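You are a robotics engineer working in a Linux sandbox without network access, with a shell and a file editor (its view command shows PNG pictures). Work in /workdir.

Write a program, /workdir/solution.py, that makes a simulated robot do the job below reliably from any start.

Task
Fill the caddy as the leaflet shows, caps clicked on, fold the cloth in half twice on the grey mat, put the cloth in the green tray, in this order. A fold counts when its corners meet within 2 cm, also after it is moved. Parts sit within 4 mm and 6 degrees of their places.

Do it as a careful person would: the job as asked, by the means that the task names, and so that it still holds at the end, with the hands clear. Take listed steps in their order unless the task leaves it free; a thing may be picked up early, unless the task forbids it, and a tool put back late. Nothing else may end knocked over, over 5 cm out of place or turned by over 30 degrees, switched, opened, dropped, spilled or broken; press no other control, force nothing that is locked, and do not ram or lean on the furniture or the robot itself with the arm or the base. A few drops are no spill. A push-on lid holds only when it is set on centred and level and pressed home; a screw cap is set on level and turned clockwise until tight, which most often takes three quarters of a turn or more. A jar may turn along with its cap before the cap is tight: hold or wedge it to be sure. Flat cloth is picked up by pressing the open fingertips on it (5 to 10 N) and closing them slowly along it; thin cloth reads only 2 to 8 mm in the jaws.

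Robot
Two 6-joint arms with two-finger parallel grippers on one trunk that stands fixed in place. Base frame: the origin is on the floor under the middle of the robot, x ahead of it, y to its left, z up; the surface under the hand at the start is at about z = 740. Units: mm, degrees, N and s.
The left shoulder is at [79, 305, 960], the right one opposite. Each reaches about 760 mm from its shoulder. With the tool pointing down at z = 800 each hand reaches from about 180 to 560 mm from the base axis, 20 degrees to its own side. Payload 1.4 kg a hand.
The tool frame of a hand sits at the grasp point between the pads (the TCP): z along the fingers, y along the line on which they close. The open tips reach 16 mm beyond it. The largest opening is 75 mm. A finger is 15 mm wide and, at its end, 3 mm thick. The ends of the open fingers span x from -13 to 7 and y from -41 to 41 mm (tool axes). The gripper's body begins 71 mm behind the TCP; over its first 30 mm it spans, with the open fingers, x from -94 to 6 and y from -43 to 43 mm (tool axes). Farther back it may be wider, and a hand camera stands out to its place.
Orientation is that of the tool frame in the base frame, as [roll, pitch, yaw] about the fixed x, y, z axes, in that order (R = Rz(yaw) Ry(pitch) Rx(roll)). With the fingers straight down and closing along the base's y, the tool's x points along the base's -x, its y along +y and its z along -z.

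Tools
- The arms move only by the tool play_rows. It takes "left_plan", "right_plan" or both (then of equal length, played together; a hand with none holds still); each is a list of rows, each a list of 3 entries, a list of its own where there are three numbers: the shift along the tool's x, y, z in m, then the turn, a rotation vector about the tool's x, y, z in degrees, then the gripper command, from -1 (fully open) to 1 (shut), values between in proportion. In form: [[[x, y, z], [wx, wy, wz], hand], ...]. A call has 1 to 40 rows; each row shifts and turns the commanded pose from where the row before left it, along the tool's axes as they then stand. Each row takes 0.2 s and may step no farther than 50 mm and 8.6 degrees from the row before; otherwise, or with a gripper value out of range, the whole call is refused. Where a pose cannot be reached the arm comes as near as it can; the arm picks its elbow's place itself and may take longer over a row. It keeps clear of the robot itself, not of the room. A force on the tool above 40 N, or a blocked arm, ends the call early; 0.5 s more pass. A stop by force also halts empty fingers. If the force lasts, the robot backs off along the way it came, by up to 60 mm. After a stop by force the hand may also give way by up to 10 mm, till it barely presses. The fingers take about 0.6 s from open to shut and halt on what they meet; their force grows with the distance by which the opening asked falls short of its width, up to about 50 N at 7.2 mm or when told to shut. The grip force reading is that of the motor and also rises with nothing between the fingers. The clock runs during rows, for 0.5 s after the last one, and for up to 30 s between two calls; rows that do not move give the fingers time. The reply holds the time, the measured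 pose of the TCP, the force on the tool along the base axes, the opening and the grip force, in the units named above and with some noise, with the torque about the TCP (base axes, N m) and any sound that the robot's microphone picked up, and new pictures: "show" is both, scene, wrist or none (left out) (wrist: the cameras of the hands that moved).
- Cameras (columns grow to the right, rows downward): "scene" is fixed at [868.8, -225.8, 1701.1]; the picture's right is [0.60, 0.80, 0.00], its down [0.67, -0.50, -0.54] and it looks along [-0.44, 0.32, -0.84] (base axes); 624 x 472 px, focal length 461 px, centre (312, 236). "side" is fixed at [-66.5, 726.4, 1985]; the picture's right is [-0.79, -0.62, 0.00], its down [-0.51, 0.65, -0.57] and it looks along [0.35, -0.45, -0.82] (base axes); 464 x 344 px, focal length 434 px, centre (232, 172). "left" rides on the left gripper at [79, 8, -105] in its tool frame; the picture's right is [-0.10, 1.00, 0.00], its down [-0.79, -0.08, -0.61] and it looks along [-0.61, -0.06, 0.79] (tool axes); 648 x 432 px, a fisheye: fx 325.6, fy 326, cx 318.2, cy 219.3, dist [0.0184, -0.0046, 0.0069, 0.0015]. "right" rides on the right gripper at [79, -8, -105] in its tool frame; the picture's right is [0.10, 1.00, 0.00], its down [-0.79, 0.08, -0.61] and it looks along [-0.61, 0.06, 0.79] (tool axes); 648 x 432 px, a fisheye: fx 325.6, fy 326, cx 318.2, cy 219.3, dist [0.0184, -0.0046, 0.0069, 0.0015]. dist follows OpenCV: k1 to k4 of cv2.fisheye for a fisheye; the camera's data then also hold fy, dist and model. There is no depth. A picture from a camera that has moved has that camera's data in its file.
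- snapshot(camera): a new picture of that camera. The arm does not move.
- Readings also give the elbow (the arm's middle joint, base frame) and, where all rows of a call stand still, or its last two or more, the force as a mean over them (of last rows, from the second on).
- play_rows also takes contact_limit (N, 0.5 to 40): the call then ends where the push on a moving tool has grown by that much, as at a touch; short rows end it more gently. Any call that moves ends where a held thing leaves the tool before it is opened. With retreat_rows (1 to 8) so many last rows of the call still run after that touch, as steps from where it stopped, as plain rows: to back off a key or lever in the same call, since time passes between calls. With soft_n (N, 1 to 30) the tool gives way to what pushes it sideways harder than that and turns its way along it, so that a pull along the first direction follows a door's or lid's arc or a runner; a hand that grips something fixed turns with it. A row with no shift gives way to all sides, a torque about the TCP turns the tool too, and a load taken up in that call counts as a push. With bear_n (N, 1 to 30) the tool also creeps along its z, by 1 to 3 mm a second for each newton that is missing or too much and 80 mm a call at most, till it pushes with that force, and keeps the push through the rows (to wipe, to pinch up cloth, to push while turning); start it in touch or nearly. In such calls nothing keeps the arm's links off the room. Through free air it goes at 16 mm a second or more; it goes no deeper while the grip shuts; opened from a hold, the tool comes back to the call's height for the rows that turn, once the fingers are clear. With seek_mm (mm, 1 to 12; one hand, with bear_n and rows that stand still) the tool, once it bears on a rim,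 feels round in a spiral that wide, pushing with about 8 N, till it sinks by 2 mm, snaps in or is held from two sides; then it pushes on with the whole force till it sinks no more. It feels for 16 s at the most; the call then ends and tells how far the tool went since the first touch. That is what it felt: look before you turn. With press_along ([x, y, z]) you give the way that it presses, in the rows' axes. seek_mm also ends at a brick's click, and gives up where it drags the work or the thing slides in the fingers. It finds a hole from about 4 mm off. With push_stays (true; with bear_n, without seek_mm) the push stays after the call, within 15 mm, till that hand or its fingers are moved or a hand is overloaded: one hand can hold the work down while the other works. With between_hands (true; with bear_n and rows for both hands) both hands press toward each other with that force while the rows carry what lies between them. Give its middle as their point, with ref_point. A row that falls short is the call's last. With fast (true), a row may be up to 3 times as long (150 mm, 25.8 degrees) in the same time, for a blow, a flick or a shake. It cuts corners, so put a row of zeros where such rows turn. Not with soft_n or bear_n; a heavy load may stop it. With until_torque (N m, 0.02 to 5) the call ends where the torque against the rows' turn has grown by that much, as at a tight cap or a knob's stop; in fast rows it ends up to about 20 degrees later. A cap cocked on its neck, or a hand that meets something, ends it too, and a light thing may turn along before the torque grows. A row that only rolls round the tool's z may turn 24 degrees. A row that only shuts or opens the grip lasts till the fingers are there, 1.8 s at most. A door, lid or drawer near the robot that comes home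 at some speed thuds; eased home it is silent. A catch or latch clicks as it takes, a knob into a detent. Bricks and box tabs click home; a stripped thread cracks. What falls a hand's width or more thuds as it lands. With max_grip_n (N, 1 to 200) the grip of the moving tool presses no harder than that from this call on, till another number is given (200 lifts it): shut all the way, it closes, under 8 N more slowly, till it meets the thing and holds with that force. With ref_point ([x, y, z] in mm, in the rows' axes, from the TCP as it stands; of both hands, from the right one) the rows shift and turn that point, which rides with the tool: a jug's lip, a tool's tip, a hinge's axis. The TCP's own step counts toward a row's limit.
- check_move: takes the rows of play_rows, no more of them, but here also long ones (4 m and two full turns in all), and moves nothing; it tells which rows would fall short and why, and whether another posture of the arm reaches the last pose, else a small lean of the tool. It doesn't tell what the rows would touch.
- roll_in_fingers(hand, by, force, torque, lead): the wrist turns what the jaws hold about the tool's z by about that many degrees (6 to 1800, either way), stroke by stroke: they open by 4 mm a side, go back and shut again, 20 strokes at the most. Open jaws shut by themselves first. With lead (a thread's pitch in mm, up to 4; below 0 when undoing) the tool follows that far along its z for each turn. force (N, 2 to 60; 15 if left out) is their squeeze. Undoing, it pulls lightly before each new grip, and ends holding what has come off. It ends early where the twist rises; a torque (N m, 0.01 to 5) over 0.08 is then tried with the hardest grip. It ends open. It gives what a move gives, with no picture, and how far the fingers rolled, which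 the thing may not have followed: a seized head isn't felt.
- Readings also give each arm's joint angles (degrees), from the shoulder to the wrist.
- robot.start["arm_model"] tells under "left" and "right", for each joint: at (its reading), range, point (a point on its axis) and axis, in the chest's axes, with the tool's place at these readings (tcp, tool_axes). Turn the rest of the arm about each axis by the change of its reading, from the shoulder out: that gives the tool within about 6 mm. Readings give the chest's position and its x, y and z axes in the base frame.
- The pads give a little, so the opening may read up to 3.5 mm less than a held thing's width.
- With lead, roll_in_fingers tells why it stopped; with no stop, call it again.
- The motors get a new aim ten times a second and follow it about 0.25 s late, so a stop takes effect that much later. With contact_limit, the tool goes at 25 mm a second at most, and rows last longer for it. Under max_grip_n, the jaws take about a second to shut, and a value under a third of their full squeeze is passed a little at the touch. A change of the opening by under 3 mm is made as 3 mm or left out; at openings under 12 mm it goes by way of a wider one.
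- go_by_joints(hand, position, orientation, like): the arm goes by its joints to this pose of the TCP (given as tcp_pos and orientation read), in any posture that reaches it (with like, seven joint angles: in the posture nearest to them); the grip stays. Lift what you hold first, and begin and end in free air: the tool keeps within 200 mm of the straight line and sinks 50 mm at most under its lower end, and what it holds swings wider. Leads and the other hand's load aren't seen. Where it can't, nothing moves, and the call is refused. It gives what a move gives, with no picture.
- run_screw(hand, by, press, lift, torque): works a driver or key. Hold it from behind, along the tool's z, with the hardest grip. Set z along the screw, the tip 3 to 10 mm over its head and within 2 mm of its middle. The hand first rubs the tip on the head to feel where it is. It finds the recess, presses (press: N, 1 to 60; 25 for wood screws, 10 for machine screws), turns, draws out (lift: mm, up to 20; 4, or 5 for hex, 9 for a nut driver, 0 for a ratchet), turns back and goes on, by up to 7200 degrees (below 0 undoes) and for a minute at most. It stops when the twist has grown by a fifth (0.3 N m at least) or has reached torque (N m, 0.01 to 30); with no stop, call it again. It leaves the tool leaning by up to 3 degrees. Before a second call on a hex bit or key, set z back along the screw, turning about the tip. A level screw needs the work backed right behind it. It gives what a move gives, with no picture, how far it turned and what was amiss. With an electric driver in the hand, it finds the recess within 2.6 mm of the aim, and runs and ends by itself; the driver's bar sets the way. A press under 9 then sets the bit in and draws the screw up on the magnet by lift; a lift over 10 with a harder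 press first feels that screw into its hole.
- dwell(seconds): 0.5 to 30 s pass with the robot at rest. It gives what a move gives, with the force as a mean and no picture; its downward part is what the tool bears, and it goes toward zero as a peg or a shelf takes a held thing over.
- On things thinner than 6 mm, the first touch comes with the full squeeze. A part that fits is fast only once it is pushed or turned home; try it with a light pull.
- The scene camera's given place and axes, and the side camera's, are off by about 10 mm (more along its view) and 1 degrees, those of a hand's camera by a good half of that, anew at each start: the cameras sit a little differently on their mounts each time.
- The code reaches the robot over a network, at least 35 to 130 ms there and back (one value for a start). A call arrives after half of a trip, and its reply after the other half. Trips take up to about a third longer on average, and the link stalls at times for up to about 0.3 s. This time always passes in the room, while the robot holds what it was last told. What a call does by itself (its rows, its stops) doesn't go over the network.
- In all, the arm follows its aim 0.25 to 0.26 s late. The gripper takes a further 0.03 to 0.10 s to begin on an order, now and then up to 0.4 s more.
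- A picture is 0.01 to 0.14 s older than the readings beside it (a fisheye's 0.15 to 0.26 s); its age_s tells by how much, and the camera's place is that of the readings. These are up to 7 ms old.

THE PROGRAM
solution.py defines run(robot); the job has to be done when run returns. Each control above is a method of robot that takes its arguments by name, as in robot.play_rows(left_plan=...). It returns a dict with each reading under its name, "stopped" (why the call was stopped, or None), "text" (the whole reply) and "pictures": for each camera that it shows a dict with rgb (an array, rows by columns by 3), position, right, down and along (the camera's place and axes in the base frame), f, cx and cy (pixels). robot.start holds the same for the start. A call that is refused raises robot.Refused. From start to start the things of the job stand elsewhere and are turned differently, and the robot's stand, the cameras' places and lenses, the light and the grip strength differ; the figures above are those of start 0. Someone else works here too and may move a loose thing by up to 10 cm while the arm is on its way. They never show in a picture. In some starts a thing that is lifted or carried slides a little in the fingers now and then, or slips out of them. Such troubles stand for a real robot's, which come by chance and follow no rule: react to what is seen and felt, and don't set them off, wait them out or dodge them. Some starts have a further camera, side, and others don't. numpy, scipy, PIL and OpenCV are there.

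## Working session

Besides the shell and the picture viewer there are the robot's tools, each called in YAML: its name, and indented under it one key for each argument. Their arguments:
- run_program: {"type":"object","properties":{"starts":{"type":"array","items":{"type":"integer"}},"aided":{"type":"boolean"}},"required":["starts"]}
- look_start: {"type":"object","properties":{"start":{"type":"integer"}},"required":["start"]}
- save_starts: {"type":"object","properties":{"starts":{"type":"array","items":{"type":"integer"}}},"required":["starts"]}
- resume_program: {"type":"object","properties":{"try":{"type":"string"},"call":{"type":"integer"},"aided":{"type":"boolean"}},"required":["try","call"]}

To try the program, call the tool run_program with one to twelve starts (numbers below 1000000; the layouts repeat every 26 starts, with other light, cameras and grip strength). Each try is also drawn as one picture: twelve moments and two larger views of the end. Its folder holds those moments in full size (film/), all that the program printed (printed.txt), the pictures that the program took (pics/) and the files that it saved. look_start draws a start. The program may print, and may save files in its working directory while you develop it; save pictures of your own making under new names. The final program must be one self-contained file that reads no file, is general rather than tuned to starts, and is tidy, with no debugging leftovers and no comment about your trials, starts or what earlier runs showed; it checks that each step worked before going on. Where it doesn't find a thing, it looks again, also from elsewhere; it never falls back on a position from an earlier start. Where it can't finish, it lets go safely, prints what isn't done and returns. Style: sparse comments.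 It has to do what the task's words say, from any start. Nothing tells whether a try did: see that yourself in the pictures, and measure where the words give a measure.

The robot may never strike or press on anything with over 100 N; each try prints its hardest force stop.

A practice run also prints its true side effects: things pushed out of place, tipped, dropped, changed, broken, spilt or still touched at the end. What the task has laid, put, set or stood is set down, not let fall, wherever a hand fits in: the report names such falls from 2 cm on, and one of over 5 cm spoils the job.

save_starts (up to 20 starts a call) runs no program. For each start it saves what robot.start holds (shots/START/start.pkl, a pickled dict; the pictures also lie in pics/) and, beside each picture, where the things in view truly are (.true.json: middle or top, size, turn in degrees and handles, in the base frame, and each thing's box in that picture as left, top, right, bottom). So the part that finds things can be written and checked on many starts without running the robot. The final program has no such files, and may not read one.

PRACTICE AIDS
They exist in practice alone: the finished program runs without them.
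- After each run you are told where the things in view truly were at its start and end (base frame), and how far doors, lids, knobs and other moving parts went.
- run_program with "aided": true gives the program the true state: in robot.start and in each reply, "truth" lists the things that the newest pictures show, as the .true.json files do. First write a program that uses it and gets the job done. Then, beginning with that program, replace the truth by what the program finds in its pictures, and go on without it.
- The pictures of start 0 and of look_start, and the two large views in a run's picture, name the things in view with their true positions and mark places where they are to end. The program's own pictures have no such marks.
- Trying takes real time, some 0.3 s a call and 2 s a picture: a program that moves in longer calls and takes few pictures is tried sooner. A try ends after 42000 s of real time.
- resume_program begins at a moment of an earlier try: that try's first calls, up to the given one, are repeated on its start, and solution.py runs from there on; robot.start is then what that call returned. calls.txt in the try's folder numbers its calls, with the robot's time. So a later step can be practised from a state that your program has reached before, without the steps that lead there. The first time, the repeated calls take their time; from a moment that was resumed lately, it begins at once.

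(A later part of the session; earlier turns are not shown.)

```bash
cd /workdir && cat cv.sh; ls runs/182_start12{1,4,5,9}/v_*above* | tr '\n' ' '; ./cv.sh 2 '182_start125/v_524*' '182_start124/v_597*' '182_start129/v_477*' '182_start129/v_490*' '182_start124/v_638*' '182_start125/v_552*'
```

```text
#!/bin/bash
# cv.sh cols globs... : montage of scene crops (round the cloth) and wrist pictures
python3 - "$@" <<'PY'
import glob,cv2,sys,numpy as np
from mont import mont
F=[f for g in sys.argv[2:] for f in sorted(glob.glob('runs/'+g),key=lambda f:(f.split('/')[1],f.split('/')[-1][2:]))];ims=[]
for f in F:
    im=cv2.imread(f)
    if '/s_' in f:
        b,g,r=np.moveaxis(im.astype(float),-1,0);n,_,st,c=cv2.connectedComponentsWithStats(np.uint8((b>1.5*r)&(b>1.1*g)&(b>40)));k=1+st[1:,4].argmax() if n>1 else 0;w=int(max(st[k,2],st[k,3],90)*.7)
        x,y=int(st[k,0]+st[k,2]/2),int(st[k,1]+st[k,3]/2);im=cv2.resize(cv2.copyMakeBorder(im,w,w,w,w,0)[y:y+2*w,x:x+2*w],(300,300),interpolation=cv2.INTER_CUBIC)
    else: im=cv2.resize(im[0:400,124:524],(300,300))
    ims.append(np.uint8(255*(im/255.)**.8))
mont(ims,int(sys.argv[1]),'tmp/a.png',1,[f[5:8]+'.'+f.split('/')[1].split('start')[1]+f.split('/')[-1][1:-4] for f in F])
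PY
runs/182_start121/v_587_above.jpg runs/182_start121/v_591_above.jpg runs/182_start121/v_623_above.jpg runs/182_start121/v_637_above.jpg runs/182_start121/v_650_above.jpg runs/182_start124/v_565_above.jpg runs/182_start124/v_569_above.jpg runs/182_start124/v_597_above.jpg runs/182_start124/v_609_above.jpg runs/182_start124/v_624_above.jpg runs/182_start124/v_638_above.jpg runs/182_start124/v_670_above.jpg runs/182_start124/v_683_above.jpg runs/182_start124/v_700_above.jpg runs/182_start125/v_492_above.jpg runs/182_start125/v_496_above.jpg runs/182_start125/v_524_above.jpg runs/182_start125/v_538_above.jpg runs/182_start125/v_552_above.jpg runs/182_start125/v_591_above.jpg runs/182_start129/v_445_above.jpg runs/182_start129/v_449_above.jpg runs/182_start129/v_477_above.jpg runs/182_start129/v_490_above.jpg runs/182_start129/v_534_above.jpg 
```

View /workdir/tmp/a.png

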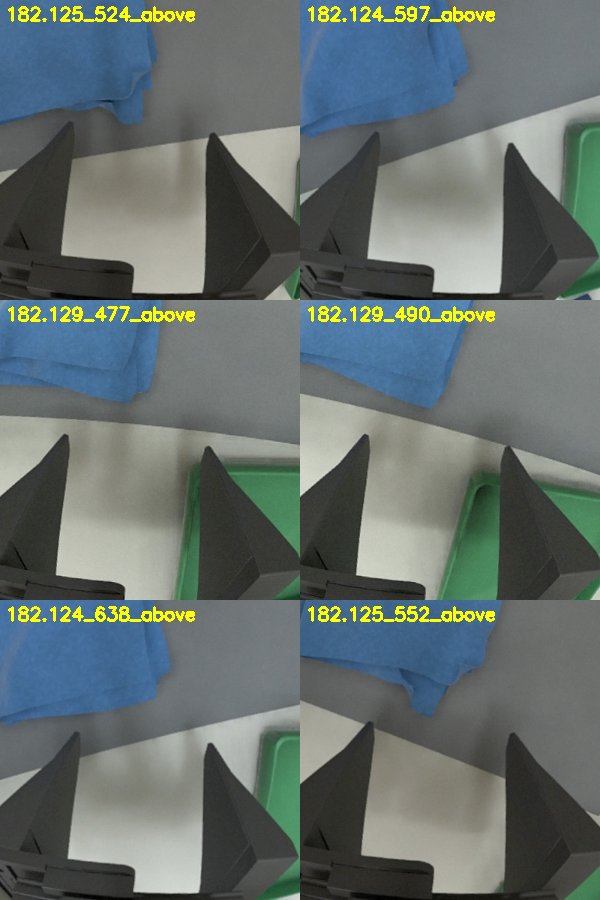

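```bash
cd /workdir && ./cv.sh 4 '182_start12[4597]/s_*fold_once*' '182_start12[4597]/s_*fold_again*' '182_start12[1238]/s_*fold_once*' '182_start12[1238]/s_*fold_again*'
```

```text
(no output)
```

View /workdir/tmp/a.png

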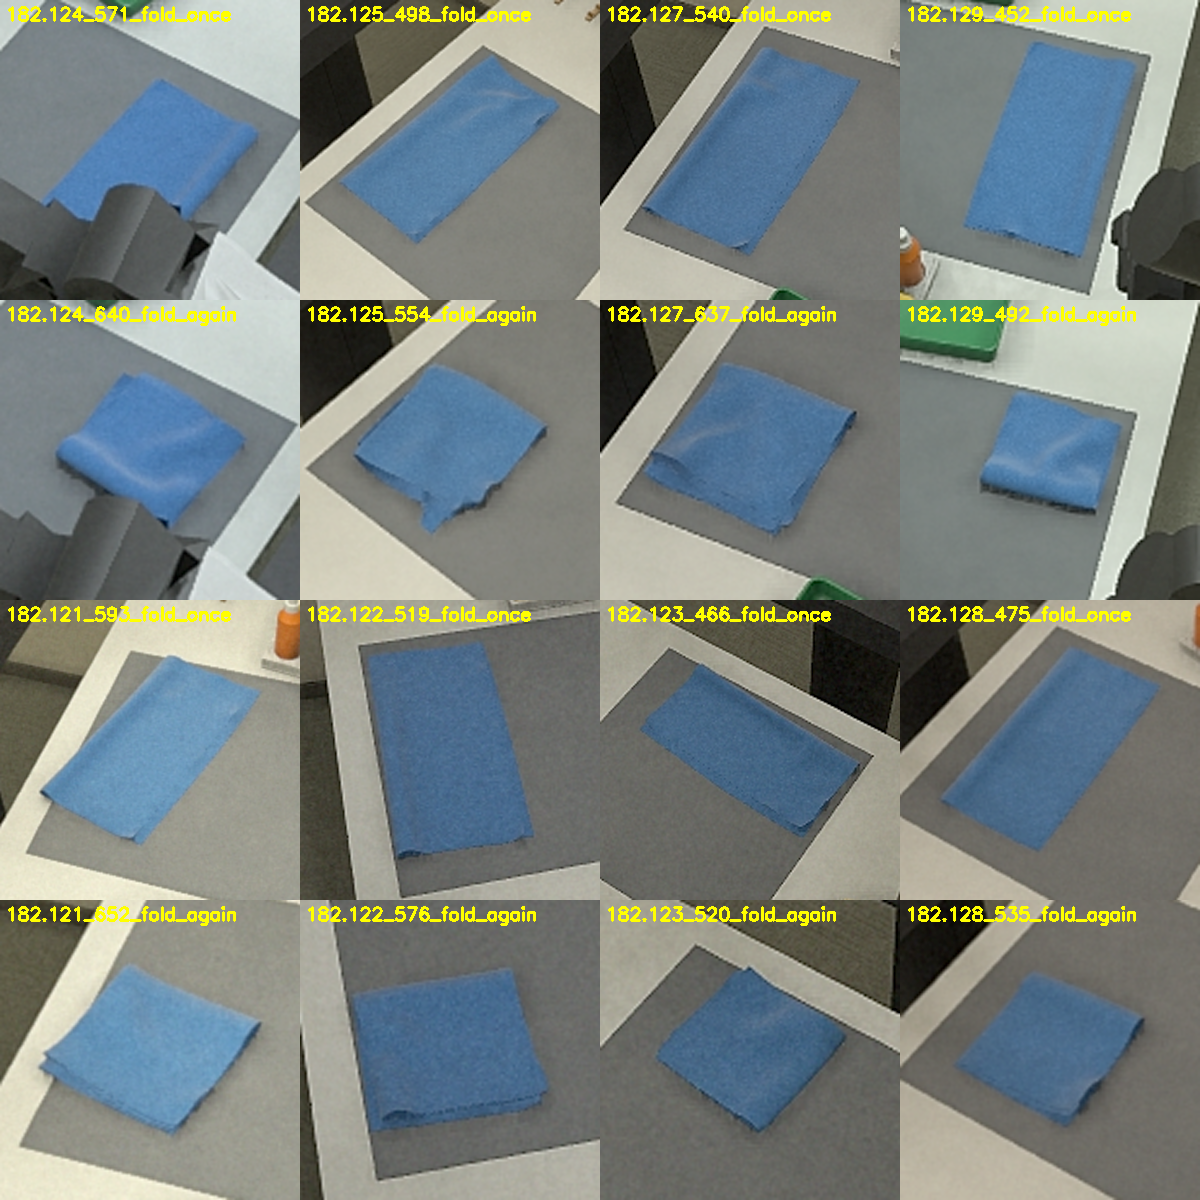

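```bash
cd /workdir; grep -ah "^VARIANT" runs/*/out.txt | grep -a peel | sort | uniq -c | cut -c1-260 | head -20; grep -h "^PEEL" runs/*/solution.py | sort | uniq -c; cat dev/cgo.py dev/fl.py | cut -c1-200
```

```text
    309 PEEL = [(-178, 80, 50, 40), (-130, 98, 52, 5), (-66, 68, 46, -35), (-20, 20, 26, -45)]
      4 PEEL = [(-192, -10, 25, 20), (-135, -72, 48, 60), (-100, -88, 52, 60), (-52, -58, 45, 45), (-14, -18, 30, 15), (0, 0, 14, 0)]
     21 PEEL = [(-194, -14, 23, 15), (-143, -88, 48, 50), (-110, -108, 50, 62), (-50, -80, 46, 40), (-11, -24, 31, 12), (0, 0, 12, 0)]
      3 PEEL = [(-194, 14, 23, 15), (-143, 88, 48, 50), (-110, 108, 50, 62), (-50, 80, 46, 40), (-11, 24, 31, 12), (0, 0, 12, 0)]
     12 PEEL = [(-225, 22, 28, 45), (-165, 75, 50, 40), (-120, 92, 52, 5), (-62, 64, 46, -35), (-20, 20, 28, -45)]
     60 PEEL = [(-242, 22, 28, 45), (-178, 80, 50, 40), (-130, 98, 52, 5), (-66, 68, 46, -35), (-20, 20, 26, -45)]
def run(robot):
    robot = Rec(robot); t0 = time.time(); S = os.getcwd().split('start')[-1].split('_')[0]; f = '/workdir/tmp/cal/%s.pkl' % S
    try:
        pick_variant(); THICK.update(K('thick', {})); PRESS.update(K('press', {}))
        if robot.start['clock'] > 1: b = restore(Folder, robot); b.__dict__.setdefault('snaps', 0)
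        elif os.path.exists(f):
            b = Folder.__new__(Folder); b.__dict__.update(undump(f, robot)); b.__dict__.setdefault('snaps', 0)
            for a in b.arms: a.lead[:] = 0; a.grip = -1.; a.read(robot.start); a.order = a.q.copy()
            b.park(b.right); b.park(b.left)
        else: b = Folder(robot); b.calibrate(); dump(b.__dict__, f)
        if not b.things:
            b.furnish()
            if b.bottle.pose.p[1] < b.mat.p[1] + 275 or S == "5": b.find(b.caddy); b.place(b.bottle); b.park(b.left); b.park(b.right); log('CLEARED')
        b.fixtures[0] = box(-2000, 2000, -2000, 2000, 0, TABLE + 22); stage = getattr(b, 'stage', 0)
        for k, name in enumerate(K('steps', ['fold_once', 'fold_again', 'stow'])):
            if k < stage: continue
            getattr(b, name)(); b.park(b.left); b.park(b.right); b.shot(name); b.tell(name.upper()); b.stage = k + 1; checkpoint(b, name.replace('_', '-'))
    except Stuck as e: log('STUCK', e, *[f.name for f in traceback.extract_tb(e.__traceback__)][2:])
    except Exception: print(traceback.format_exc()[-300:]); log(traceback.format_exc())
    print('calls', robot.n, 'real %.0f' % (time.time() - t0))
def _load(f):
    f = open(f, 'rb'); L = []
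    while True:
        try: L.append(pickle.load(f))
        except EOFError: return L
def run(robot):
    robot = Rec(robot); t0 = time.time()
    try:
        pick_variant(); best = []
        for d in open('/workdir/tmp/from').read().split():
            L = _load(f'/workdir/runs/{d}/log.pkl')
            best += [(abs(r['clock'] - robot.start['clock']) / 10 + norm(np.subtract(r['right_tcp_pos'], robot.start['right_tcp_pos'])), d, n) for n, _, _, r in L if 'right_tcp_pos' in r]
        _, d, n = min(best); log('from', d, n)
        for k, _, _, r in _load(f'/workdir/runs/{d}/log.pkl')[:n + 1]: robot.truth.update({t['name']: t for t in r.get('truth') or []})
        b = Job.__new__(Job); b.__dict__.update(undump(glob.glob(f'/workdir/runs/{d}/ck*fold-again*')[0], robot)); robot.n = n; b.views = {}
        S = [s for s in _load(f'/workdir/runs/{d}/states.pkl') if s[0] <= n][-1]; b.tray.pose = Pose(*S[3]['tray'][:2])
        for a in b.arms:
            if int(d[:3]) < 165: s, w = drift(a.offsets); f = SHOULDER[a.side]; a.base = a.base * (Pose(f + s, turn(np.degrees(w))) * Pose(-f)).inv()
            a.lead[:] = 0; a.read(robot.start); a.order = a.q.copy(); a.grip = jaw(a.opening)
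        b.right.order = inverse('right', *_commanded(d, n))
        out = b.tray_place().R @ heading(-45); b.turned = b.tray_place().R
        arm = b.right; arm.facing = -1; arm.grip = 1.; b.tell('down'); spot = level(b.tip(arm), TABLE + 4)
        for step, *a in K('seq', []):
            if step == 'low':
                tool = b.holding(arm, spot + a[0] * UP + a[2] * out, np.cross(UP, out), pitch=a[1]); persist(b.carry, {arm: [tool]}, 5, free=False)
            if step == 'free':
                b.grip(arm, 28); b.carry({arm: b.trailing(spot, out, [(0, 22), (0, 57)])})
            if step == 'pat': b.pat(arm, spot + a[0] * out + 3 * UP, out, a[1], skim=a[2] if len(a) > 2 else 0.)
            if step == 'iron':
                at, w0, w1, force, pitch, back = a
                tool = b.posture(arm, spot + at * out + 3 * UP, np.cross(UP, out), -1, [0], pitch, w1, [40 * UP], (0, -8, 8, -16, 16))
                b.hover(arm, tool, w0); b.touch(arm, tool, -force * UP); b.tell('pressed')
                if w1 != w0: b.play({arm: [arm.order] * 5}, [jaw(w) for w in np.linspace(max(w0, 13), w1, 5)])
                if back: b.drag(arm, b.tip(arm) - back * out)
                b.relax(arm); b.rise(arm)
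            b.tell(step + 'X')
        b.tell('STOW', None, b.watch(b.right, level(b.corners()[2])))
    except Stuck as e: log('STUCK', e, *[f.name for f in traceback.extract_tb(e.__traceback__)][1:])
    except Exception: print(traceback.format_exc()[-300:]); log(traceback.format_exc())
    print('calls', robot.n, 'real %.0f' % (time.time() - t0))
def _commanded(d, n):
    L = _load(f'/workdir/runs/{d}/log.pkl'); P = Pose(*pose_of(L[0][3], 'right'))
    for k, name, kw, r in L[1:n + 1]:
        for p, w, g in kw.get('right_plan', []): P = P * Pose(1000 * np.array(p), turn(np.array(w)))
        if r.get('stopped') and 'right_plan' in kw: P = Pose(*pose_of(r, 'right'))
    return P.p, P.R
```

```bash
cd /workdir && ls tmp/cal | tr '\n' ' '
cat > tmp/e.py <<'E'
from ed import *
sub('src/m_cloth.py', "        self.carry({arm: [self.holding(arm, hinge + on * across - back * ahead + up * UP, rot(2, -yaw) @ across) for on, back, up, yaw in K('peel', PEEL)]}, K('step', 12))",
"""        for on, back, up, yaw in K('peel', PEEL)[:-1] * K('film', 0): self.carry({arm: [self.holding(arm, hinge + on * across - back * ahead + up * UP, rot(2, -yaw) @ across)]}, 12); self.shot('via'); self.tell('via')  # dev
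        if K('film', 0): _K['peel'] = K('peel', PEEL)[-1:]  # dev
        self.carry({arm: [self.holding(arm, hinge + on * across - back * ahead + up * UP, rot(2, -yaw) @ across) for on, back, up, yaw in K('peel', PEEL)]}, K('step', 12))
        if K('film', 0): self.shot('via'); self.tell('via')  # dev""")
E
PYTHONPATH=. python3 tmp/e.py
cat > tmp/V.py <<'E'
S=['fold_once','fold_again']
V1=[(-178,80,50,40),(-130,95,55,5),(-70,55,80,-35),(-40,25,72,-45),(-15,10,40,-45)]
V2=[(-178,60,50,40),(-130,65,55,5),(-66,35,50,-25),(-40,20,38,-35),(-20,8,26,-40)]
V3=[(-190,40,70,30),(-130,45,100,0),(-70,35,90,-25),(-40,20,68,-40),(-15,10,38,-45)]
V0=[(-178,80,50,40),(-130,98,52,5),(-66,68,46,-35),(-43,44,36,-40),(-20,20,26,-45)]
print({(1008,1000,1012):dict(steps=S,film=1,peel=V1,n=1),(1009,1003,1010):dict(steps=S,film=1,peel=V2,n=2),(1013,1007,1011):dict(steps=S,film=1,peel=V3,n=3),(1005,1002):dict(steps=S,film=1,peel=V0,n=0)})
E
./var.sh none "$(python3 tmp/V.py)" dbg cdbg cgo; grep -n "tmp/cal" dev/*.py | cut -c1-100
```

```text
1000.pkl 1001.pkl 1002.pkl 1003.pkl 1004.pkl 1005.pkl 1006.pkl 1007.pkl 1008.pkl 1009.pkl 1010.pkl dev/cgo.py:2:    robot = Rec(robot); t0 = time.time(); S = os.getcwd().split('start')[-1].split('_')
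```

run_program:
  starts: [1000,1002,1003,1005,1007,1008,1009,1010,1011,1012,1013]
  aided: true

```text
start 1000: the program ran to its end; ended at 335 s after 179 calls; force stops 0; side effects: none; picture: runs/183_start1000/film.png
truly, at the start (base frame, mm): marker caddy middle [571.0, 362.0, 763.0], turned -6.0 degrees; black marker middle [423.0, 497.0, 755.0], turned -90.0 degrees; blue marker middle [423.0, 585.0, 755.0], turned -90.0 degrees; red marker middle [423.0, 455.0, 755.0], turned -90.0 degrees; green marker middle [423.0, 541.0, 755.0], turned -90.0 degrees; board eraser middle [563.0, 501.0, 755.0], turned -7.0 degrees; board spray bottle middle [325.0, 233.0, 798.0], turned 72.0 degrees; black marker cap middle [327.0, 352.0, 750.0], turned 163.0 degrees; blue marker cap middle [429.0, 307.0, 750.0], turned -158.0 degrees; red marker cap middle [325.0, 452.0, 750.0], turned -124.0 degrees; green marker cap middle [723.0, 469.0, 750.0], turned -174.0 degrees; cloth middle [534.0, 95.0, 744.0], its own corners [[363.0, 227.0, 743.0], [400.0, -76.0, 743.0], [705.0, -32.0, 743.0], [670.0, 253.0, 743.0]], 99% lying open; grey mat top [534.0, 95.0, 742.0], turned -90.0 degrees; tray top [695.0, -223.0, 744.0], turned -107.0 degrees
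truly, at the end (base frame, mm): marker caddy middle [571.0, 362.0, 763.0], turned -6.0 degrees; black marker middle [423.0, 497.0, 755.0], turned -90.0 degrees; blue marker middle [423.0, 585.0, 755.0], turned -90.0 degrees; red marker middle [423.0, 455.0, 755.0], turned -90.0 degrees; green marker middle [423.0, 541.0, 755.0], turned -90.0 degrees; board eraser middle [563.0, 501.0, 755.0], turned -7.0 degrees; board spray bottle middle [628.0, 335.0, 804.0], turned 18.0 degrees; black marker cap middle [327.0, 352.0, 750.0], turned 163.0 degrees; blue marker cap middle [429.0, 307.0, 750.0], turned -158.0 degrees; red marker cap middle [325.0, 452.0, 750.0], turned -124.0 degrees; green marker cap middle [723.0, 469.0, 750.0], turned -174.0 degrees; cloth middle [448.0, 14.0, 747.0], its own corners [[520.0, -53.0, 748.0], [515.0, -59.0, 747.0], [519.0, -57.0, 743.0], [520.0, -53.0, 750.0]], 27% lying open; grey mat top [534.0, 95.0, 742.0], turned -90.0 degrees; tray top [695.0, -223.0, 744.0], turned -107.0 degrees
calls 179 real 576

start 1002: the program ran to its end; ended at 317 s after 160 calls; force stops 0; side effects: none; picture: runs/183_start1002/film.png
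truly, at the start (base frame, mm): marker caddy middle [522.0, 297.0, 763.0], turned -86.0 degrees; black marker middle [373.0, 347.0, 755.0], turned -90.0 degrees; blue marker middle [373.0, 435.0, 755.0], turned -90.0 degrees; red marker middle [373.0, 305.0, 755.0], turned -90.0 degrees; green marker middle [373.0, 391.0, 755.0], turned -90.0 degrees; board eraser middle [652.0, 215.0, 755.0], turned -85.0 degrees; board spray bottle middle [535.0, 440.0, 798.0], turned 80.0 degrees; black marker cap middle [367.0, 246.0, 750.0], turned -37.0 degrees; blue marker cap middle [290.0, 194.0, 750.0], turned 41.0 degrees; red marker cap middle [377.0, 160.0, 750.0], turned 153.0 degrees; green marker cap middle [428.0, 218.0, 750.0], turned -153.0 degrees; cloth middle [520.0, -78.0, 744.0], its own corners [[362.0, 70.0, 743.0], [370.0, -235.0, 743.0], [678.0, -221.0, 743.0], [671.0, 67.0, 743.0]], 99% lying open; grey mat top [484.0, -55.0, 742.0], turned -90.0 degrees; tray top [715.0, -398.0, 744.0], turned -92.0 degrees
truly, at the end (base frame, mm): marker caddy middle [522.0, 297.0, 763.0], turned -86.0 degrees; black marker middle [373.0, 347.0, 755.0], turned -90.0 degrees; blue marker middle [373.0, 435.0, 755.0], turned -90.0 degrees; red marker middle [373.0, 305.0, 755.0], turned -90.0 degrees; green marker middle [373.0, 391.0, 755.0], turned -90.0 degrees; board eraser middle [652.0, 215.0, 755.0], turned -85.0 degrees; board spray bottle middle [535.0, 440.0, 798.0], turned 80.0 degrees; black marker cap middle [367.0, 246.0, 750.0], turned -37.0 degrees; blue marker cap middle [290.0, 194.0, 750.0], turned 41.0 degrees; red marker cap middle [377.0, 160.0, 750.0], turned 153.0 degrees; green marker cap middle [428.0, 218.0, 750.0], turned -153.0 degrees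; cloth middle [401.0, -126.0, 745.0], its own corners [[467.0, -199.0, 748.0], [467.0, -204.0, 748.0], [471.0, -200.0, 743.0], [471.0, -195.0, 753.0]], 27% lying open; grey mat top [484.0, -55.0, 742.0], turned -90.0 degrees; tray top [715.0, -398.0, 744.0], turned -92.0 degrees
calls 160 real 593

start 1003: the program ran to its end; ended at 325 s after 170 calls; force stops 0; side effects: none; picture: runs/183_start1003/film.png
truly, at the start (base frame, mm): marker caddy middle [584.0, 212.0, 764.0], turned 44.0 degrees; black marker middle [373.0, 347.0, 755.0], turned -90.0 degrees; blue marker middle [373.0, 435.0, 755.0], turned -90.0 degrees; red marker middle [373.0, 305.0, 755.0], turned -90.0 degrees; green marker middle [373.0, 391.0, 755.0], turned -90.0 degrees; board eraser middle [639.0, 396.0, 755.0], turned -171.0 degrees; board spray bottle middle [513.0, 364.0, 798.0], turned -111.0 degrees; black marker cap middle [440.0, 250.0, 750.0], turned 77.0 degrees; blue marker cap middle [390.0, 174.0, 750.0], turned -156.0 degrees; red marker cap middle [291.0, 245.0, 750.0], turned 103.0 degrees; green marker cap middle [272.0, 350.0, 750.0], turned 65.0 degrees; cloth middle [450.0, -87.0, 744.0], its own corners [[284.0, 52.0, 743.0], [309.0, -252.0, 743.0], [616.0, -221.0, 743.0], [592.0, 67.0, 743.0]], 99% lying open; grey mat top [484.0, -55.0, 742.0], turned -90.0 degrees; tray top [641.0, -386.0, 744.0], turned -89.0 degrees
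truly, at the end (base frame, mm): marker caddy middle [584.0, 212.0, 764.0], turned 44.0 degrees; black marker middle [373.0, 347.0, 755.0], turned -90.0 degrees; blue marker middle [373.0, 435.0, 755.0], turned -90.0 degrees; red marker middle [373.0, 305.0, 755.0], turned -90.0 degrees; green marker middle [373.0, 391.0, 755.0], turned -90.0 degrees; board eraser middle [639.0, 396.0, 755.0], turned -171.0 degrees; board spray bottle middle [513.0, 364.0, 798.0], turned -111.0 degrees; black marker cap middle [440.0, 250.0, 750.0], turned 77.0 degrees; blue marker cap middle [390.0, 174.0, 750.0], turned -156.0 degrees; red marker cap middle [291.0, 245.0, 750.0], turned 103.0 degrees; green marker cap middle [272.0, 350.0, 750.0], turned 65.0 degrees; cloth middle [383.0, -126.0, 748.0], its own corners [[451.0, -199.0, 747.0], [446.0, -202.0, 746.0], [449.0, -200.0, 743.0], [448.0, -197.0, 750.0]], 27% lying open; grey mat top [484.0, -55.0, 742.0], turned -90.0 degrees; tray top [641.0, -386.0, 744.0], turned -89.0 degrees
calls 170 real 591

start 1005: the program ran to its end; ended at 258 s after 124 calls; force stops 0; side effects: none; picture: runs/183_start1005/film.png
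truly, at the start (base frame, mm): marker caddy middle [545.0, 237.0, 763.0], turned -96.0 degrees; black marker middle [373.0, 347.0, 755.0], turned -90.0 degrees; blue marker middle [373.0, 435.0, 755.0], turned -90.0 degrees; red marker middle [373.0, 305.0, 755.0], turned -90.0 degrees; green marker middle [373.0, 391.0, 755.0], turned -90.0 degrees; board eraser middle [605.0, 419.0, 755.0], turned 142.0 degrees; board spray bottle middle [338.0, 228.0, 798.0], turned -17.0 degrees; black marker cap middle [270.0, 293.0, 750.0], turned 165.0 degrees; blue marker cap middle [417.0, 198.0, 750.0], turned 142.0 degrees; red marker cap middle [645.0, 216.0, 750.0], turned 117.0 degrees; green marker cap middle [354.0, 155.0, 751.0], turned 98.0 degrees; cloth middle [521.0, -68.0, 744.0], its own corners [[337.0, 46.0, 743.0], [405.0, -252.0, 743.0], [704.0, -178.0, 741.0], [640.0, 104.0, 743.0]], 99% lying open; grey mat top [484.0, -55.0, 742.0], turned -90.0 degrees; tray top [549.0, -382.0, 744.0], turned -86.0 degrees
truly, at the end (base frame, mm): marker caddy middle [545.0, 237.0, 763.0], turned -96.0 degrees; black marker middle [373.0, 347.0, 755.0], turned -90.0 degrees; blue marker middle [373.0, 435.0, 755.0], turned -90.0 degrees; red marker middle [373.0, 305.0, 755.0], turned -90.0 degrees; green marker middle [373.0, 391.0, 755.0], turned -90.0 degrees; board eraser middle [605.0, 419.0, 755.0], turned 142.0 degrees; board spray bottle middle [338.0, 228.0, 798.0], turned -17.0 degrees; black marker cap middle [270.0, 293.0, 750.0], turned 165.0 degrees; blue marker cap middle [417.0, 198.0, 750.0], turned 142.0 degrees; red marker cap middle [645.0, 216.0, 750.0], turned 117.0 degrees; green marker cap middle [354.0, 155.0, 751.0], turned 98.0 degrees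; cloth middle [400.0, -128.0, 748.0], its own corners [[467.0, -209.0, 743.0], [475.0, -191.0, 745.0], [477.0, -195.0, 743.0], [472.0, -191.0, 750.0]], 27% lying open; grey mat top [484.0, -55.0, 742.0], turned -90.0 degrees; tray top [549.0, -382.0, 744.0], turned -86.0 degrees
calls 124 real 487

start 1007: the program ran to its end; ended at 438 s after 231 calls; force stops 0; side effects: none; picture: runs/183_start1007/film.png
truly, at the start (base frame, mm): marker caddy middle [594.0, 340.0, 763.0], turned 20.0 degrees; black marker middle [373.0, 397.0, 755.0], turned -90.0 degrees; blue marker middle [373.0, 485.0, 755.0], turned -90.0 degrees; red marker middle [373.0, 355.0, 755.0], turned -90.0 degrees; green marker middle [373.0, 441.0, 755.0], turned -90.0 degrees; board eraser middle [714.0, 474.0, 755.0], turned -168.0 degrees; board spray bottle middle [455.0, 248.0, 798.0], turned 80.0 degrees; black marker cap middle [329.0, 261.0, 750.0], turned -118.0 degrees; blue marker cap middle [257.0, 318.0, 750.0], turned -71.0 degrees; red marker cap middle [521.0, 462.0, 750.0], turned 68.0 degrees; green marker cap middle [276.0, 413.0, 750.0], turned -89.0 degrees; cloth middle [507.0, -25.0, 744.0], its own corners [[322.0, 87.0, 743.0], [393.0, -210.0, 743.0], [691.0, -132.0, 741.0], [624.0, 148.0, 743.0]], 99% lying open; grey mat top [484.0, -5.0, 742.0], turned -90.0 degrees; tray top [647.0, -322.0, 744.0], turned -82.0 degrees
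truly, at the end (base frame, mm): marker caddy middle [594.0, 340.0, 763.0], turned 20.0 degrees; black marker middle [373.0, 397.0, 755.0], turned -90.0 degrees; blue marker middle [373.0, 485.0, 755.0], turned -90.0 degrees; red marker middle [373.0, 355.0, 755.0], turned -90.0 degrees; green marker middle [373.0, 441.0, 755.0], turned -90.0 degrees; board eraser middle [714.0, 474.0, 755.0], turned -168.0 degrees; board spray bottle middle [657.0, 343.0, 804.0], turned 92.0 degrees; black marker cap middle [329.0, 261.0, 750.0], turned -118.0 degrees; blue marker cap middle [257.0, 318.0, 750.0], turned -71.0 degrees; red marker cap middle [521.0, 462.0, 750.0], turned 68.0 degrees; green marker cap middle [276.0, 413.0, 750.0], turned -89.0 degrees; cloth middle [388.0, -62.0, 746.0], its own corners [[453.0, -139.0, 750.0], [455.0, -137.0, 749.0], [454.0, -137.0, 743.0], [453.0, -132.0, 751.0]], 27% lying open; grey mat top [484.0, -5.0, 742.0], turned -90.0 degrees; tray top [647.0, -322.0, 744.0], turned -82.0 degrees
calls 231 real 738

start 1008: the program ran to its end; ended at 480 s after 251 calls; force stops 0; side effects: none; picture: runs/183_start1008/film.png
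truly, at the start (base frame, mm): marker caddy middle [478.0, 255.0, 763.0], turned -85.0 degrees; black marker middle [323.0, 347.0, 755.0], turned -90.0 degrees; blue marker middle [323.0, 435.0, 755.0], turned -90.0 degrees; red marker middle [323.0, 305.0, 755.0], turned -90.0 degrees; green marker middle [323.0, 391.0, 755.0], turned -90.0 degrees; board eraser middle [468.0, 405.0, 755.0], turned 8.0 degrees; board spray bottle middle [364.0, 215.0, 798.0], turned -176.0 degrees; black marker cap middle [289.0, 151.0, 750.0], turned 169.0 degrees; blue marker cap middle [383.0, 150.0, 750.0], turned 16.0 degrees; red marker cap middle [564.0, 329.0, 750.0], turned -90.0 degrees; green marker cap middle [579.0, 263.0, 750.0], turned -129.0 degrees; cloth middle [396.0, -65.0, 744.0], its own corners [[214.0, 51.0, 741.0], [278.0, -247.0, 743.0], [578.0, -176.0, 743.0], [517.0, 106.0, 743.0]], 99% lying open; grey mat top [434.0, -55.0, 742.0], turned -90.0 degrees; tray top [592.0, -380.0, 744.0], turned -102.0 degrees
truly, at the end (base frame, mm): marker caddy middle [490.0, 284.0, 763.0], turned -84.0 degrees; black marker middle [323.0, 347.0, 755.0], turned -90.0 degrees; blue marker middle [323.0, 435.0, 755.0], turned -90.0 degrees; red marker middle [323.0, 305.0, 755.0], turned -90.0 degrees; green marker middle [323.0, 391.0, 755.0], turned -90.0 degrees; board eraser middle [468.0, 405.0, 755.0], turned 8.0 degrees; board spray bottle middle [478.0, 222.0, 804.0], turned -163.0 degrees; black marker cap middle [289.0, 151.0, 750.0], turned 169.0 degrees; blue marker cap middle [383.0, 150.0, 750.0], turned 16.0 degrees; red marker cap middle [564.0, 329.0, 750.0], turned -90.0 degrees; green marker cap middle [579.0, 263.0, 750.0], turned -129.0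 degrees; cloth middle [360.0, -116.0, 748.0], its own corners [[418.0, -198.0, 748.0], [414.0, -199.0, 747.0], [417.0, -201.0, 743.0], [419.0, -194.0, 751.0]], 27% lying open; grey mat top [434.0, -55.0, 742.0], turned -90.0 degrees; tray top [592.0, -380.0, 744.0], turned -102.0 degrees
calls 251 real 804

start 1009: the program ran to its end; ended at 264 s after 133 calls; force stops 0; side effects: none; picture: runs/183_start1009/film.png
truly, at the start (base frame, mm): marker caddy middle [605.0, 261.0, 763.0], turned -141.0 degrees; black marker middle [373.0, 347.0, 755.0], turned -90.0 degrees; blue marker middle [373.0, 435.0, 755.0], turned -90.0 degrees; red marker middle [373.0, 305.0, 755.0], turned -90.0 degrees; green marker middle [373.0, 391.0, 755.0], turned -90.0 degrees; board eraser middle [635.0, 418.0, 755.0], turned -29.0 degrees; board spray bottle middle [365.0, 224.0, 798.0], turned 97.0 degrees; black marker cap middle [474.0, 282.0, 750.0], turned 130.0 degrees; blue marker cap middle [299.0, 168.0, 750.0], turned -164.0 degrees; red marker cap middle [459.0, 169.0, 750.0], turned 7.0 degrees; green marker cap middle [377.0, 165.0, 750.0], turned 116.0 degrees; cloth middle [524.0, -80.0, 744.0], its own corners [[355.0, 56.0, 743.0], [386.0, -248.0, 743.0], [692.0, -211.0, 741.0], [663.0, 76.0, 743.0]], 99% lying open; grey mat top [484.0, -55.0, 742.0], turned -90.0 degrees; tray top [708.0, -372.0, 744.0], turned -86.0 degrees
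truly, at the end (base frame, mm): marker caddy middle [605.0, 261.0, 763.0], turned -141.0 degrees; black marker middle [373.0, 347.0, 755.0], turned -90.0 degrees; blue marker middle [373.0, 435.0, 755.0], turned -90.0 degrees; red marker middle [373.0, 305.0, 755.0], turned -90.0 degrees; green marker middle [373.0, 391.0, 755.0], turned -90.0 degrees; board eraser middle [635.0, 418.0, 755.0], turned -29.0 degrees; board spray bottle middle [365.0, 224.0, 798.0], turned 97.0 degrees; black marker cap middle [474.0, 282.0, 750.0], turned 130.0 degrees; blue marker cap middle [299.0, 168.0, 750.0], turned -164.0 degrees; red marker cap middle [459.0, 169.0, 750.0], turned 7.0 degrees; green marker cap middle [377.0, 165.0, 750.0], turned 116.0 degrees; cloth middle [384.0, -129.0, 748.0], its own corners [[454.0, -204.0, 745.0], [440.0, -206.0, 745.0], [450.0, -203.0, 743.0], [449.0, -200.0, 752.0]], 26% lying open; grey mat top [484.0, -55.0, 742.0], turned -90.0 degrees; tray top [708.0, -372.0, 744.0], turned -86.0 degrees
calls 133 real 518

start 1010: the program ran to its end; ended at 226 s after 116 calls; force stops 0; side effects: none; picture: runs/183_start1010/film.png
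truly, at the start (base frame, mm): marker caddy middle [589.0, 200.0, 763.0], turned -90.0 degrees; black marker middle [423.0, 297.0, 755.0], turned -90.0 degrees; blue marker middle [423.0, 385.0, 755.0], turned -90.0 degrees; red marker middle [423.0, 255.0, 755.0], turned -90.0 degrees; green marker middle [423.0, 341.0, 755.0], turned -90.0 degrees; board eraser middle [595.0, 369.0, 755.0], turned -155.0 degrees; board spray bottle middle [480.0, 180.0, 798.0], turned -35.0 degrees; black marker cap middle [350.0, 95.0, 750.0], turned 29.0 degrees; blue marker cap middle [322.0, 309.0, 750.0], turned 0.0 degrees; red marker cap middle [674.0, 239.0, 750.0], turned 13.0 degrees; green marker cap middle [475.0, 123.0, 750.0], turned -176.0 degrees; cloth middle [582.0, -85.0, 744.0], its own corners [[408.0, 44.0, 743.0], [451.0, -259.0, 743.0], [755.0, -209.0, 741.0], [715.0, 77.0, 743.0]], 99% lying open; grey mat top [534.0, -105.0, 742.0], turned -90.0 degrees; tray top [609.0, -443.0, 744.0], turned -91.0 degrees
truly, at the end (base frame, mm): marker caddy middle [589.0, 200.0, 763.0], turned -90.0 degrees; black marker middle [423.0, 297.0, 755.0], turned -90.0 degrees; blue marker middle [423.0, 385.0, 755.0], turned -90.0 degrees; red marker middle [423.0, 255.0, 755.0], turned -90.0 degrees; green marker middle [423.0, 341.0, 755.0], turned -90.0 degrees; board eraser middle [595.0, 369.0, 755.0], turned -155.0 degrees; board spray bottle middle [480.0, 180.0, 798.0], turned -35.0 degrees; black marker cap middle [350.0, 95.0, 750.0], turned 29.0 degrees; blue marker cap middle [322.0, 309.0, 750.0], turned 0.0 degrees; red marker cap middle [674.0, 239.0, 750.0], turned 13.0 degrees; green marker cap middle [475.0, 123.0, 750.0], turned -176.0 degrees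; cloth middle [430.0, -206.0, 745.0], its own corners [[505.0, -278.0, 750.0], [505.0, -272.0, 748.0], [507.0, -270.0, 743.0], [501.0, -269.0, 751.0]], 27% lying open; grey mat top [534.0, -105.0, 742.0], turned -90.0 degrees; tray top [609.0, -443.0, 744.0], turned -91.0 degrees
calls 116 real 469

start 1011: the program ran to its end; ended at 463 s after 241 calls; force stops 0; side effects: none; picture: runs/183_start1011/film.png
truly, at the start (base frame, mm): marker caddy middle [540.0, 184.0, 763.0], turned -91.0 degrees; black marker middle [373.0, 297.0, 755.0], turned -90.0 degrees; blue marker middle [373.0, 385.0, 755.0], turned -90.0 degrees; red marker middle [373.0, 255.0, 755.0], turned -90.0 degrees; green marker middle [373.0, 341.0, 755.0], turned -90.0 degrees; board eraser middle [633.0, 368.0, 755.0], turned -149.0 degrees; board spray bottle middle [518.0, 320.0, 798.0], turned -155.0 degrees; black marker cap middle [306.0, 106.0, 750.0], turned 169.0 degrees; blue marker cap middle [408.0, 153.0, 750.0], turned 133.0 degrees; red marker cap middle [688.0, 108.0, 750.0], turned 177.0 degrees; green marker cap middle [425.0, 99.0, 750.0], turned -174.0 degrees; cloth middle [439.0, -120.0, 744.0], its own corners [[269.0, 13.0, 741.0], [304.0, -290.0, 743.0], [609.0, -248.0, 743.0], [576.0, 38.0, 743.0]], 99% lying open; grey mat top [484.0, -105.0, 742.0], turned -90.0 degrees; tray top [595.0, -416.0, 744.0], turned -98.0 degrees
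truly, at the end (base frame, mm): marker caddy middle [540.0, 184.0, 763.0], turned -91.0 degrees; black marker middle [373.0, 297.0, 755.0], turned -90.0 degrees; blue marker middle [373.0, 385.0, 755.0], turned -90.0 degrees; red marker middle [373.0, 255.0, 755.0], turned -90.0 degrees; green marker middle [373.0, 341.0, 755.0], turned -90.0 degrees; board eraser middle [633.0, 368.0, 755.0], turned -149.0 degrees; board spray bottle middle [518.0, 320.0, 798.0], turned -155.0 degrees; black marker cap middle [306.0, 106.0, 750.0], turned 169.0 degrees; blue marker cap middle [408.0, 153.0, 750.0], turned 133.0 degrees; red marker cap middle [688.0, 108.0, 750.0], turned 177.0 degrees; green marker cap middle [425.0, 99.0, 750.0], turned -174.0 degrees; cloth middle [384.0, -190.0, 749.0], its own corners [[442.0, -268.0, 748.0], [442.0, -270.0, 746.0], [448.0, -269.0, 743.0], [450.0, -263.0, 757.0]], 28% lying open; grey mat top [484.0, -105.0, 742.0], turned -90.0 degrees; tray top [595.0, -416.0, 744.0], turned -98.0 degrees
calls 241 real 688

start 1012: the program ran to its end; ended at 456 s after 243 calls; force stops 0; side effects: none; picture: runs/183_start1012/film.png
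truly, at the start (base frame, mm): marker caddy middle [494.0, 211.0, 763.0], turned -103.0 degrees; black marker middle [323.0, 297.0, 755.0], turned -90.0 degrees; blue marker middle [323.0, 385.0, 755.0], turned -90.0 degrees; red marker middle [323.0, 255.0, 755.0], turned -90.0 degrees; green marker middle [323.0, 341.0, 755.0], turned -90.0 degrees; board eraser middle [544.0, 371.0, 755.0], turned -23.0 degrees; board spray bottle middle [612.0, 156.0, 798.0], turned 4.0 degrees; black marker cap middle [314.0, 115.0, 750.0], turned 28.0 degrees; blue marker cap middle [235.0, 128.0, 750.0], turned -21.0 degrees; red marker cap middle [294.0, 151.0, 750.0], turned -113.0 degrees; green marker cap middle [276.0, 432.0, 750.0], turned -65.0 degrees; cloth middle [481.0, -129.0, 744.0], its own corners [[315.0, 10.0, 743.0], [340.0, -294.0, 743.0], [647.0, -263.0, 741.0], [623.0, 24.0, 743.0]], 99% lying open; grey mat top [434.0, -105.0, 742.0], turned -90.0 degrees; tray top [644.0, -424.0, 744.0], turned -105.0 degrees
truly, at the end (base frame, mm): marker caddy middle [494.0, 211.0, 763.0], turned -103.0 degrees; black marker middle [323.0, 297.0, 755.0], turned -90.0 degrees; blue marker middle [323.0, 385.0, 755.0], turned -90.0 degrees; red marker middle [323.0, 255.0, 755.0], turned -90.0 degrees; green marker middle [323.0, 341.0, 755.0], turned -90.0 degrees; board eraser middle [544.0, 371.0, 755.0], turned -23.0 degrees; board spray bottle middle [460.0, 158.0, 804.0], turned -13.0 degrees; black marker cap middle [314.0, 115.0, 750.0], turned 28.0 degrees; blue marker cap middle [235.0, 128.0, 750.0], turned -21.0 degrees; red marker cap middle [294.0, 151.0, 750.0], turned -113.0 degrees; green marker cap middle [276.0, 432.0, 750.0], turned -65.0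 degrees; cloth middle [352.0, -162.0, 756.0], its own corners [[315.0, -108.0, 753.0], [428.0, -262.0, 752.0], [428.0, -267.0, 743.0], [374.0, -232.0, 751.0]], 28% lying open; grey mat top [434.0, -105.0, 742.0], turned -90.0 degrees; tray top [644.0, -424.0, 744.0], turned -105.0 degrees
calls 243 real 634

start 1013: the program ran to its end; ended at 394 s after 208 calls; force stops 0; side effects: none; picture: runs/183_start1013/film.png
truly, at the start (base frame, mm): marker caddy middle [531.0, 236.0, 763.0], turned -93.0 degrees; black marker middle [373.0, 347.0, 755.0], turned -90.0 degrees; blue marker middle [373.0, 435.0, 755.0], turned -90.0 degrees; red marker middle [373.0, 305.0, 755.0], turned -90.0 degrees; green marker middle [373.0, 391.0, 755.0], turned -90.0 degrees; board eraser middle [633.0, 394.0, 755.0], turned -176.0 degrees; board spray bottle middle [641.0, 237.0, 798.0], turned -132.0 degrees; black marker cap middle [423.0, 211.0, 750.0], turned -44.0 degrees; blue marker cap middle [662.0, 304.0, 750.0], turned 117.0 degrees; red marker cap middle [472.0, 390.0, 750.0], turned 93.0 degrees; green marker cap middle [269.0, 402.0, 750.0], turned 58.0 degrees; cloth middle [486.0, -24.0, 744.0], its own corners [[313.0, 106.0, 743.0], [355.0, -197.0, 743.0], [659.0, -149.0, 743.0], [619.0, 137.0, 743.0]], 99% lying open; grey mat top [484.0, -55.0, 742.0], turned -90.0 degrees; tray top [612.0, -365.0, 744.0], turned -86.0 degrees
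truly, at the end (base frame, mm): marker caddy middle [531.0, 236.0, 763.0], turned -93.0 degrees; black marker middle [373.0, 347.0, 755.0], turned -90.0 degrees; blue marker middle [373.0, 435.0, 755.0], turned -90.0 degrees; red marker middle [373.0, 305.0, 755.0], turned -90.0 degrees; green marker middle [373.0, 391.0, 755.0], turned -90.0 degrees; board eraser middle [633.0, 394.0, 755.0], turned -176.0 degrees; board spray bottle middle [641.0, 237.0, 798.0], turned -132.0 degrees; black marker cap middle [423.0, 211.0, 750.0], turned -44.0 degrees; blue marker cap middle [662.0, 304.0, 750.0], turned 117.0 degrees; red marker cap middle [472.0, 390.0, 750.0], turned 93.0 degrees; green marker cap middle [269.0, 402.0, 750.0], turned 58.0 degrees; cloth middle [381.0, -146.0, 748.0], its own corners [[443.0, -225.0, 747.0], [448.0, -220.0, 747.0], [448.0, -221.0, 743.0], [443.0, -218.0, 749.0]], 27% lying open; grey mat top [484.0, -55.0, 742.0], turned -90.0 degrees; tray top [612.0, -365.0, 744.0], turned -86.0 degrees
calls 208 real 623
```

```bash
cd /workdir && python3 - <<'E'
s=open('t162.py').read()
s=s.replace("rows.append((int(S(f2)[3:]),'%s.%-4d L%-2d","rows.append(((n,int(S(f2)[3:])),'V'+n+' %s.%-4d L%-2d").replace("    P=lambda l:","    n=re.search(r\"'n': '?(\\w+)\",' '.join(L[:3])); n=n[1] if n else ''\n    P=lambda l:")
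open('t162.py','w').write(s)
E
python3 t162.py 183; ./cv.sh 6 '183_start1005/s_*via*' '183_start1005/s_*again*' '183_start1000/s_*via*' '183_start1000/s_*again*' '183_start1009/s_*via*' '183_start1009/s_*again*' '183_start1007/s_*via*' '183_start1007/s_*again*' '183_start1012/s_*via*' '183_start1012/s_*again*'; for s in 1005 1012; do grep -a -E "^(via|raised|laid)|pinch" runs/183_start$s/out.txt | tail -8| sed -E 's/ +/ /g' | cut -c1-110; done
```

```text
 pinch left tilt 10 z -0.4 2.6 -> 1.3 inner slid -0.8 opening 2.3
raised 84 c3 -78, 108, 43| -0, -1, 2| -4, 6, 2| 254 261 top 45 2.3 74.9 
via 86 c3 -132, 62, 55| 0, 0, 2| -4, 7, 2| 236 244 top 57 2.3 74.9 
via 88 c3 -144, 15, 60| 1, -1, 3| -3, 7, 2| 207 215 top 63 2.3 74.9 
via 90 c3 -113, -49, 52| -99, 97, 53| -4, 7, 2| -101, 96, 51| SPREAD 149 xy 140 top 54 2.3 74.9 
via 92 c3 -86, -69, 43| -73, 77, 44| -4, 7, 2| -75, 75, 42| SPREAD 115 xy 106 top 45 2.3 74.9 
via 94 c3 -60, -90, 35| -48, 55, 36| -4, 7, 2| -50, 53, 34| SPREAD 81 xy 73 top 37 2.3 74.9 
laid26 97 c3 -45,-113, 22| -35, 32, 24| -3, 6, 2| -37, 29, 21| SPREAD 53 xy 48 top 30 2.3 74.9 
 pinch right tilt 10 z -0.4 2.8 -> 1.9 inner slid 2.4 opening 1.7
raised 206 c3 -52, 87, 46| -2, -3,-11| -12, 3, 11| 247 257 top 46 41.6 1.7 
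via 208 c3 -109, 59, 58| 2, -36,-42| -12, 4, 10| 202 250 top 58 41.6 1.7 
via 210 c3 -125, 14, 64| 15, 6,-50| -12, 4, 10| 200 222 top 64 41.6 1.7 
via 212 c3 -89, -50, 90| -26, 65,-76| -12, 4, 11| 198 165 top 90 41.6 1.6 
via 214 c3 -63, -84, 81| -55, 89,-69| -12, 4, 11| 191 125 top 81 41.6 1.6 
via 216 c3 -50,-109, 48| -69, 104,-31| -12, 4, 10| 183 83 top 53 41.6 1.6 
laid6 217 c3 -41,-124, 19| -76, 106, 12| -12, 4, 10| 173 55 top 63 41.6 1.6 Traceback (most recent call last):
  File "/workdir/t162.py", line 14, in <module>
    laid=g('laid')[0]; ab=g('above')[0]; f2=g('FOLD_AGAIN')[0]; end=[l for l in L if 'SPREAD' in l][-1]
                                                                    ~~~~~~~~~~~~~~~~~~~~~~~~~~~~~~~^^^^
IndexError: list index out of range
```

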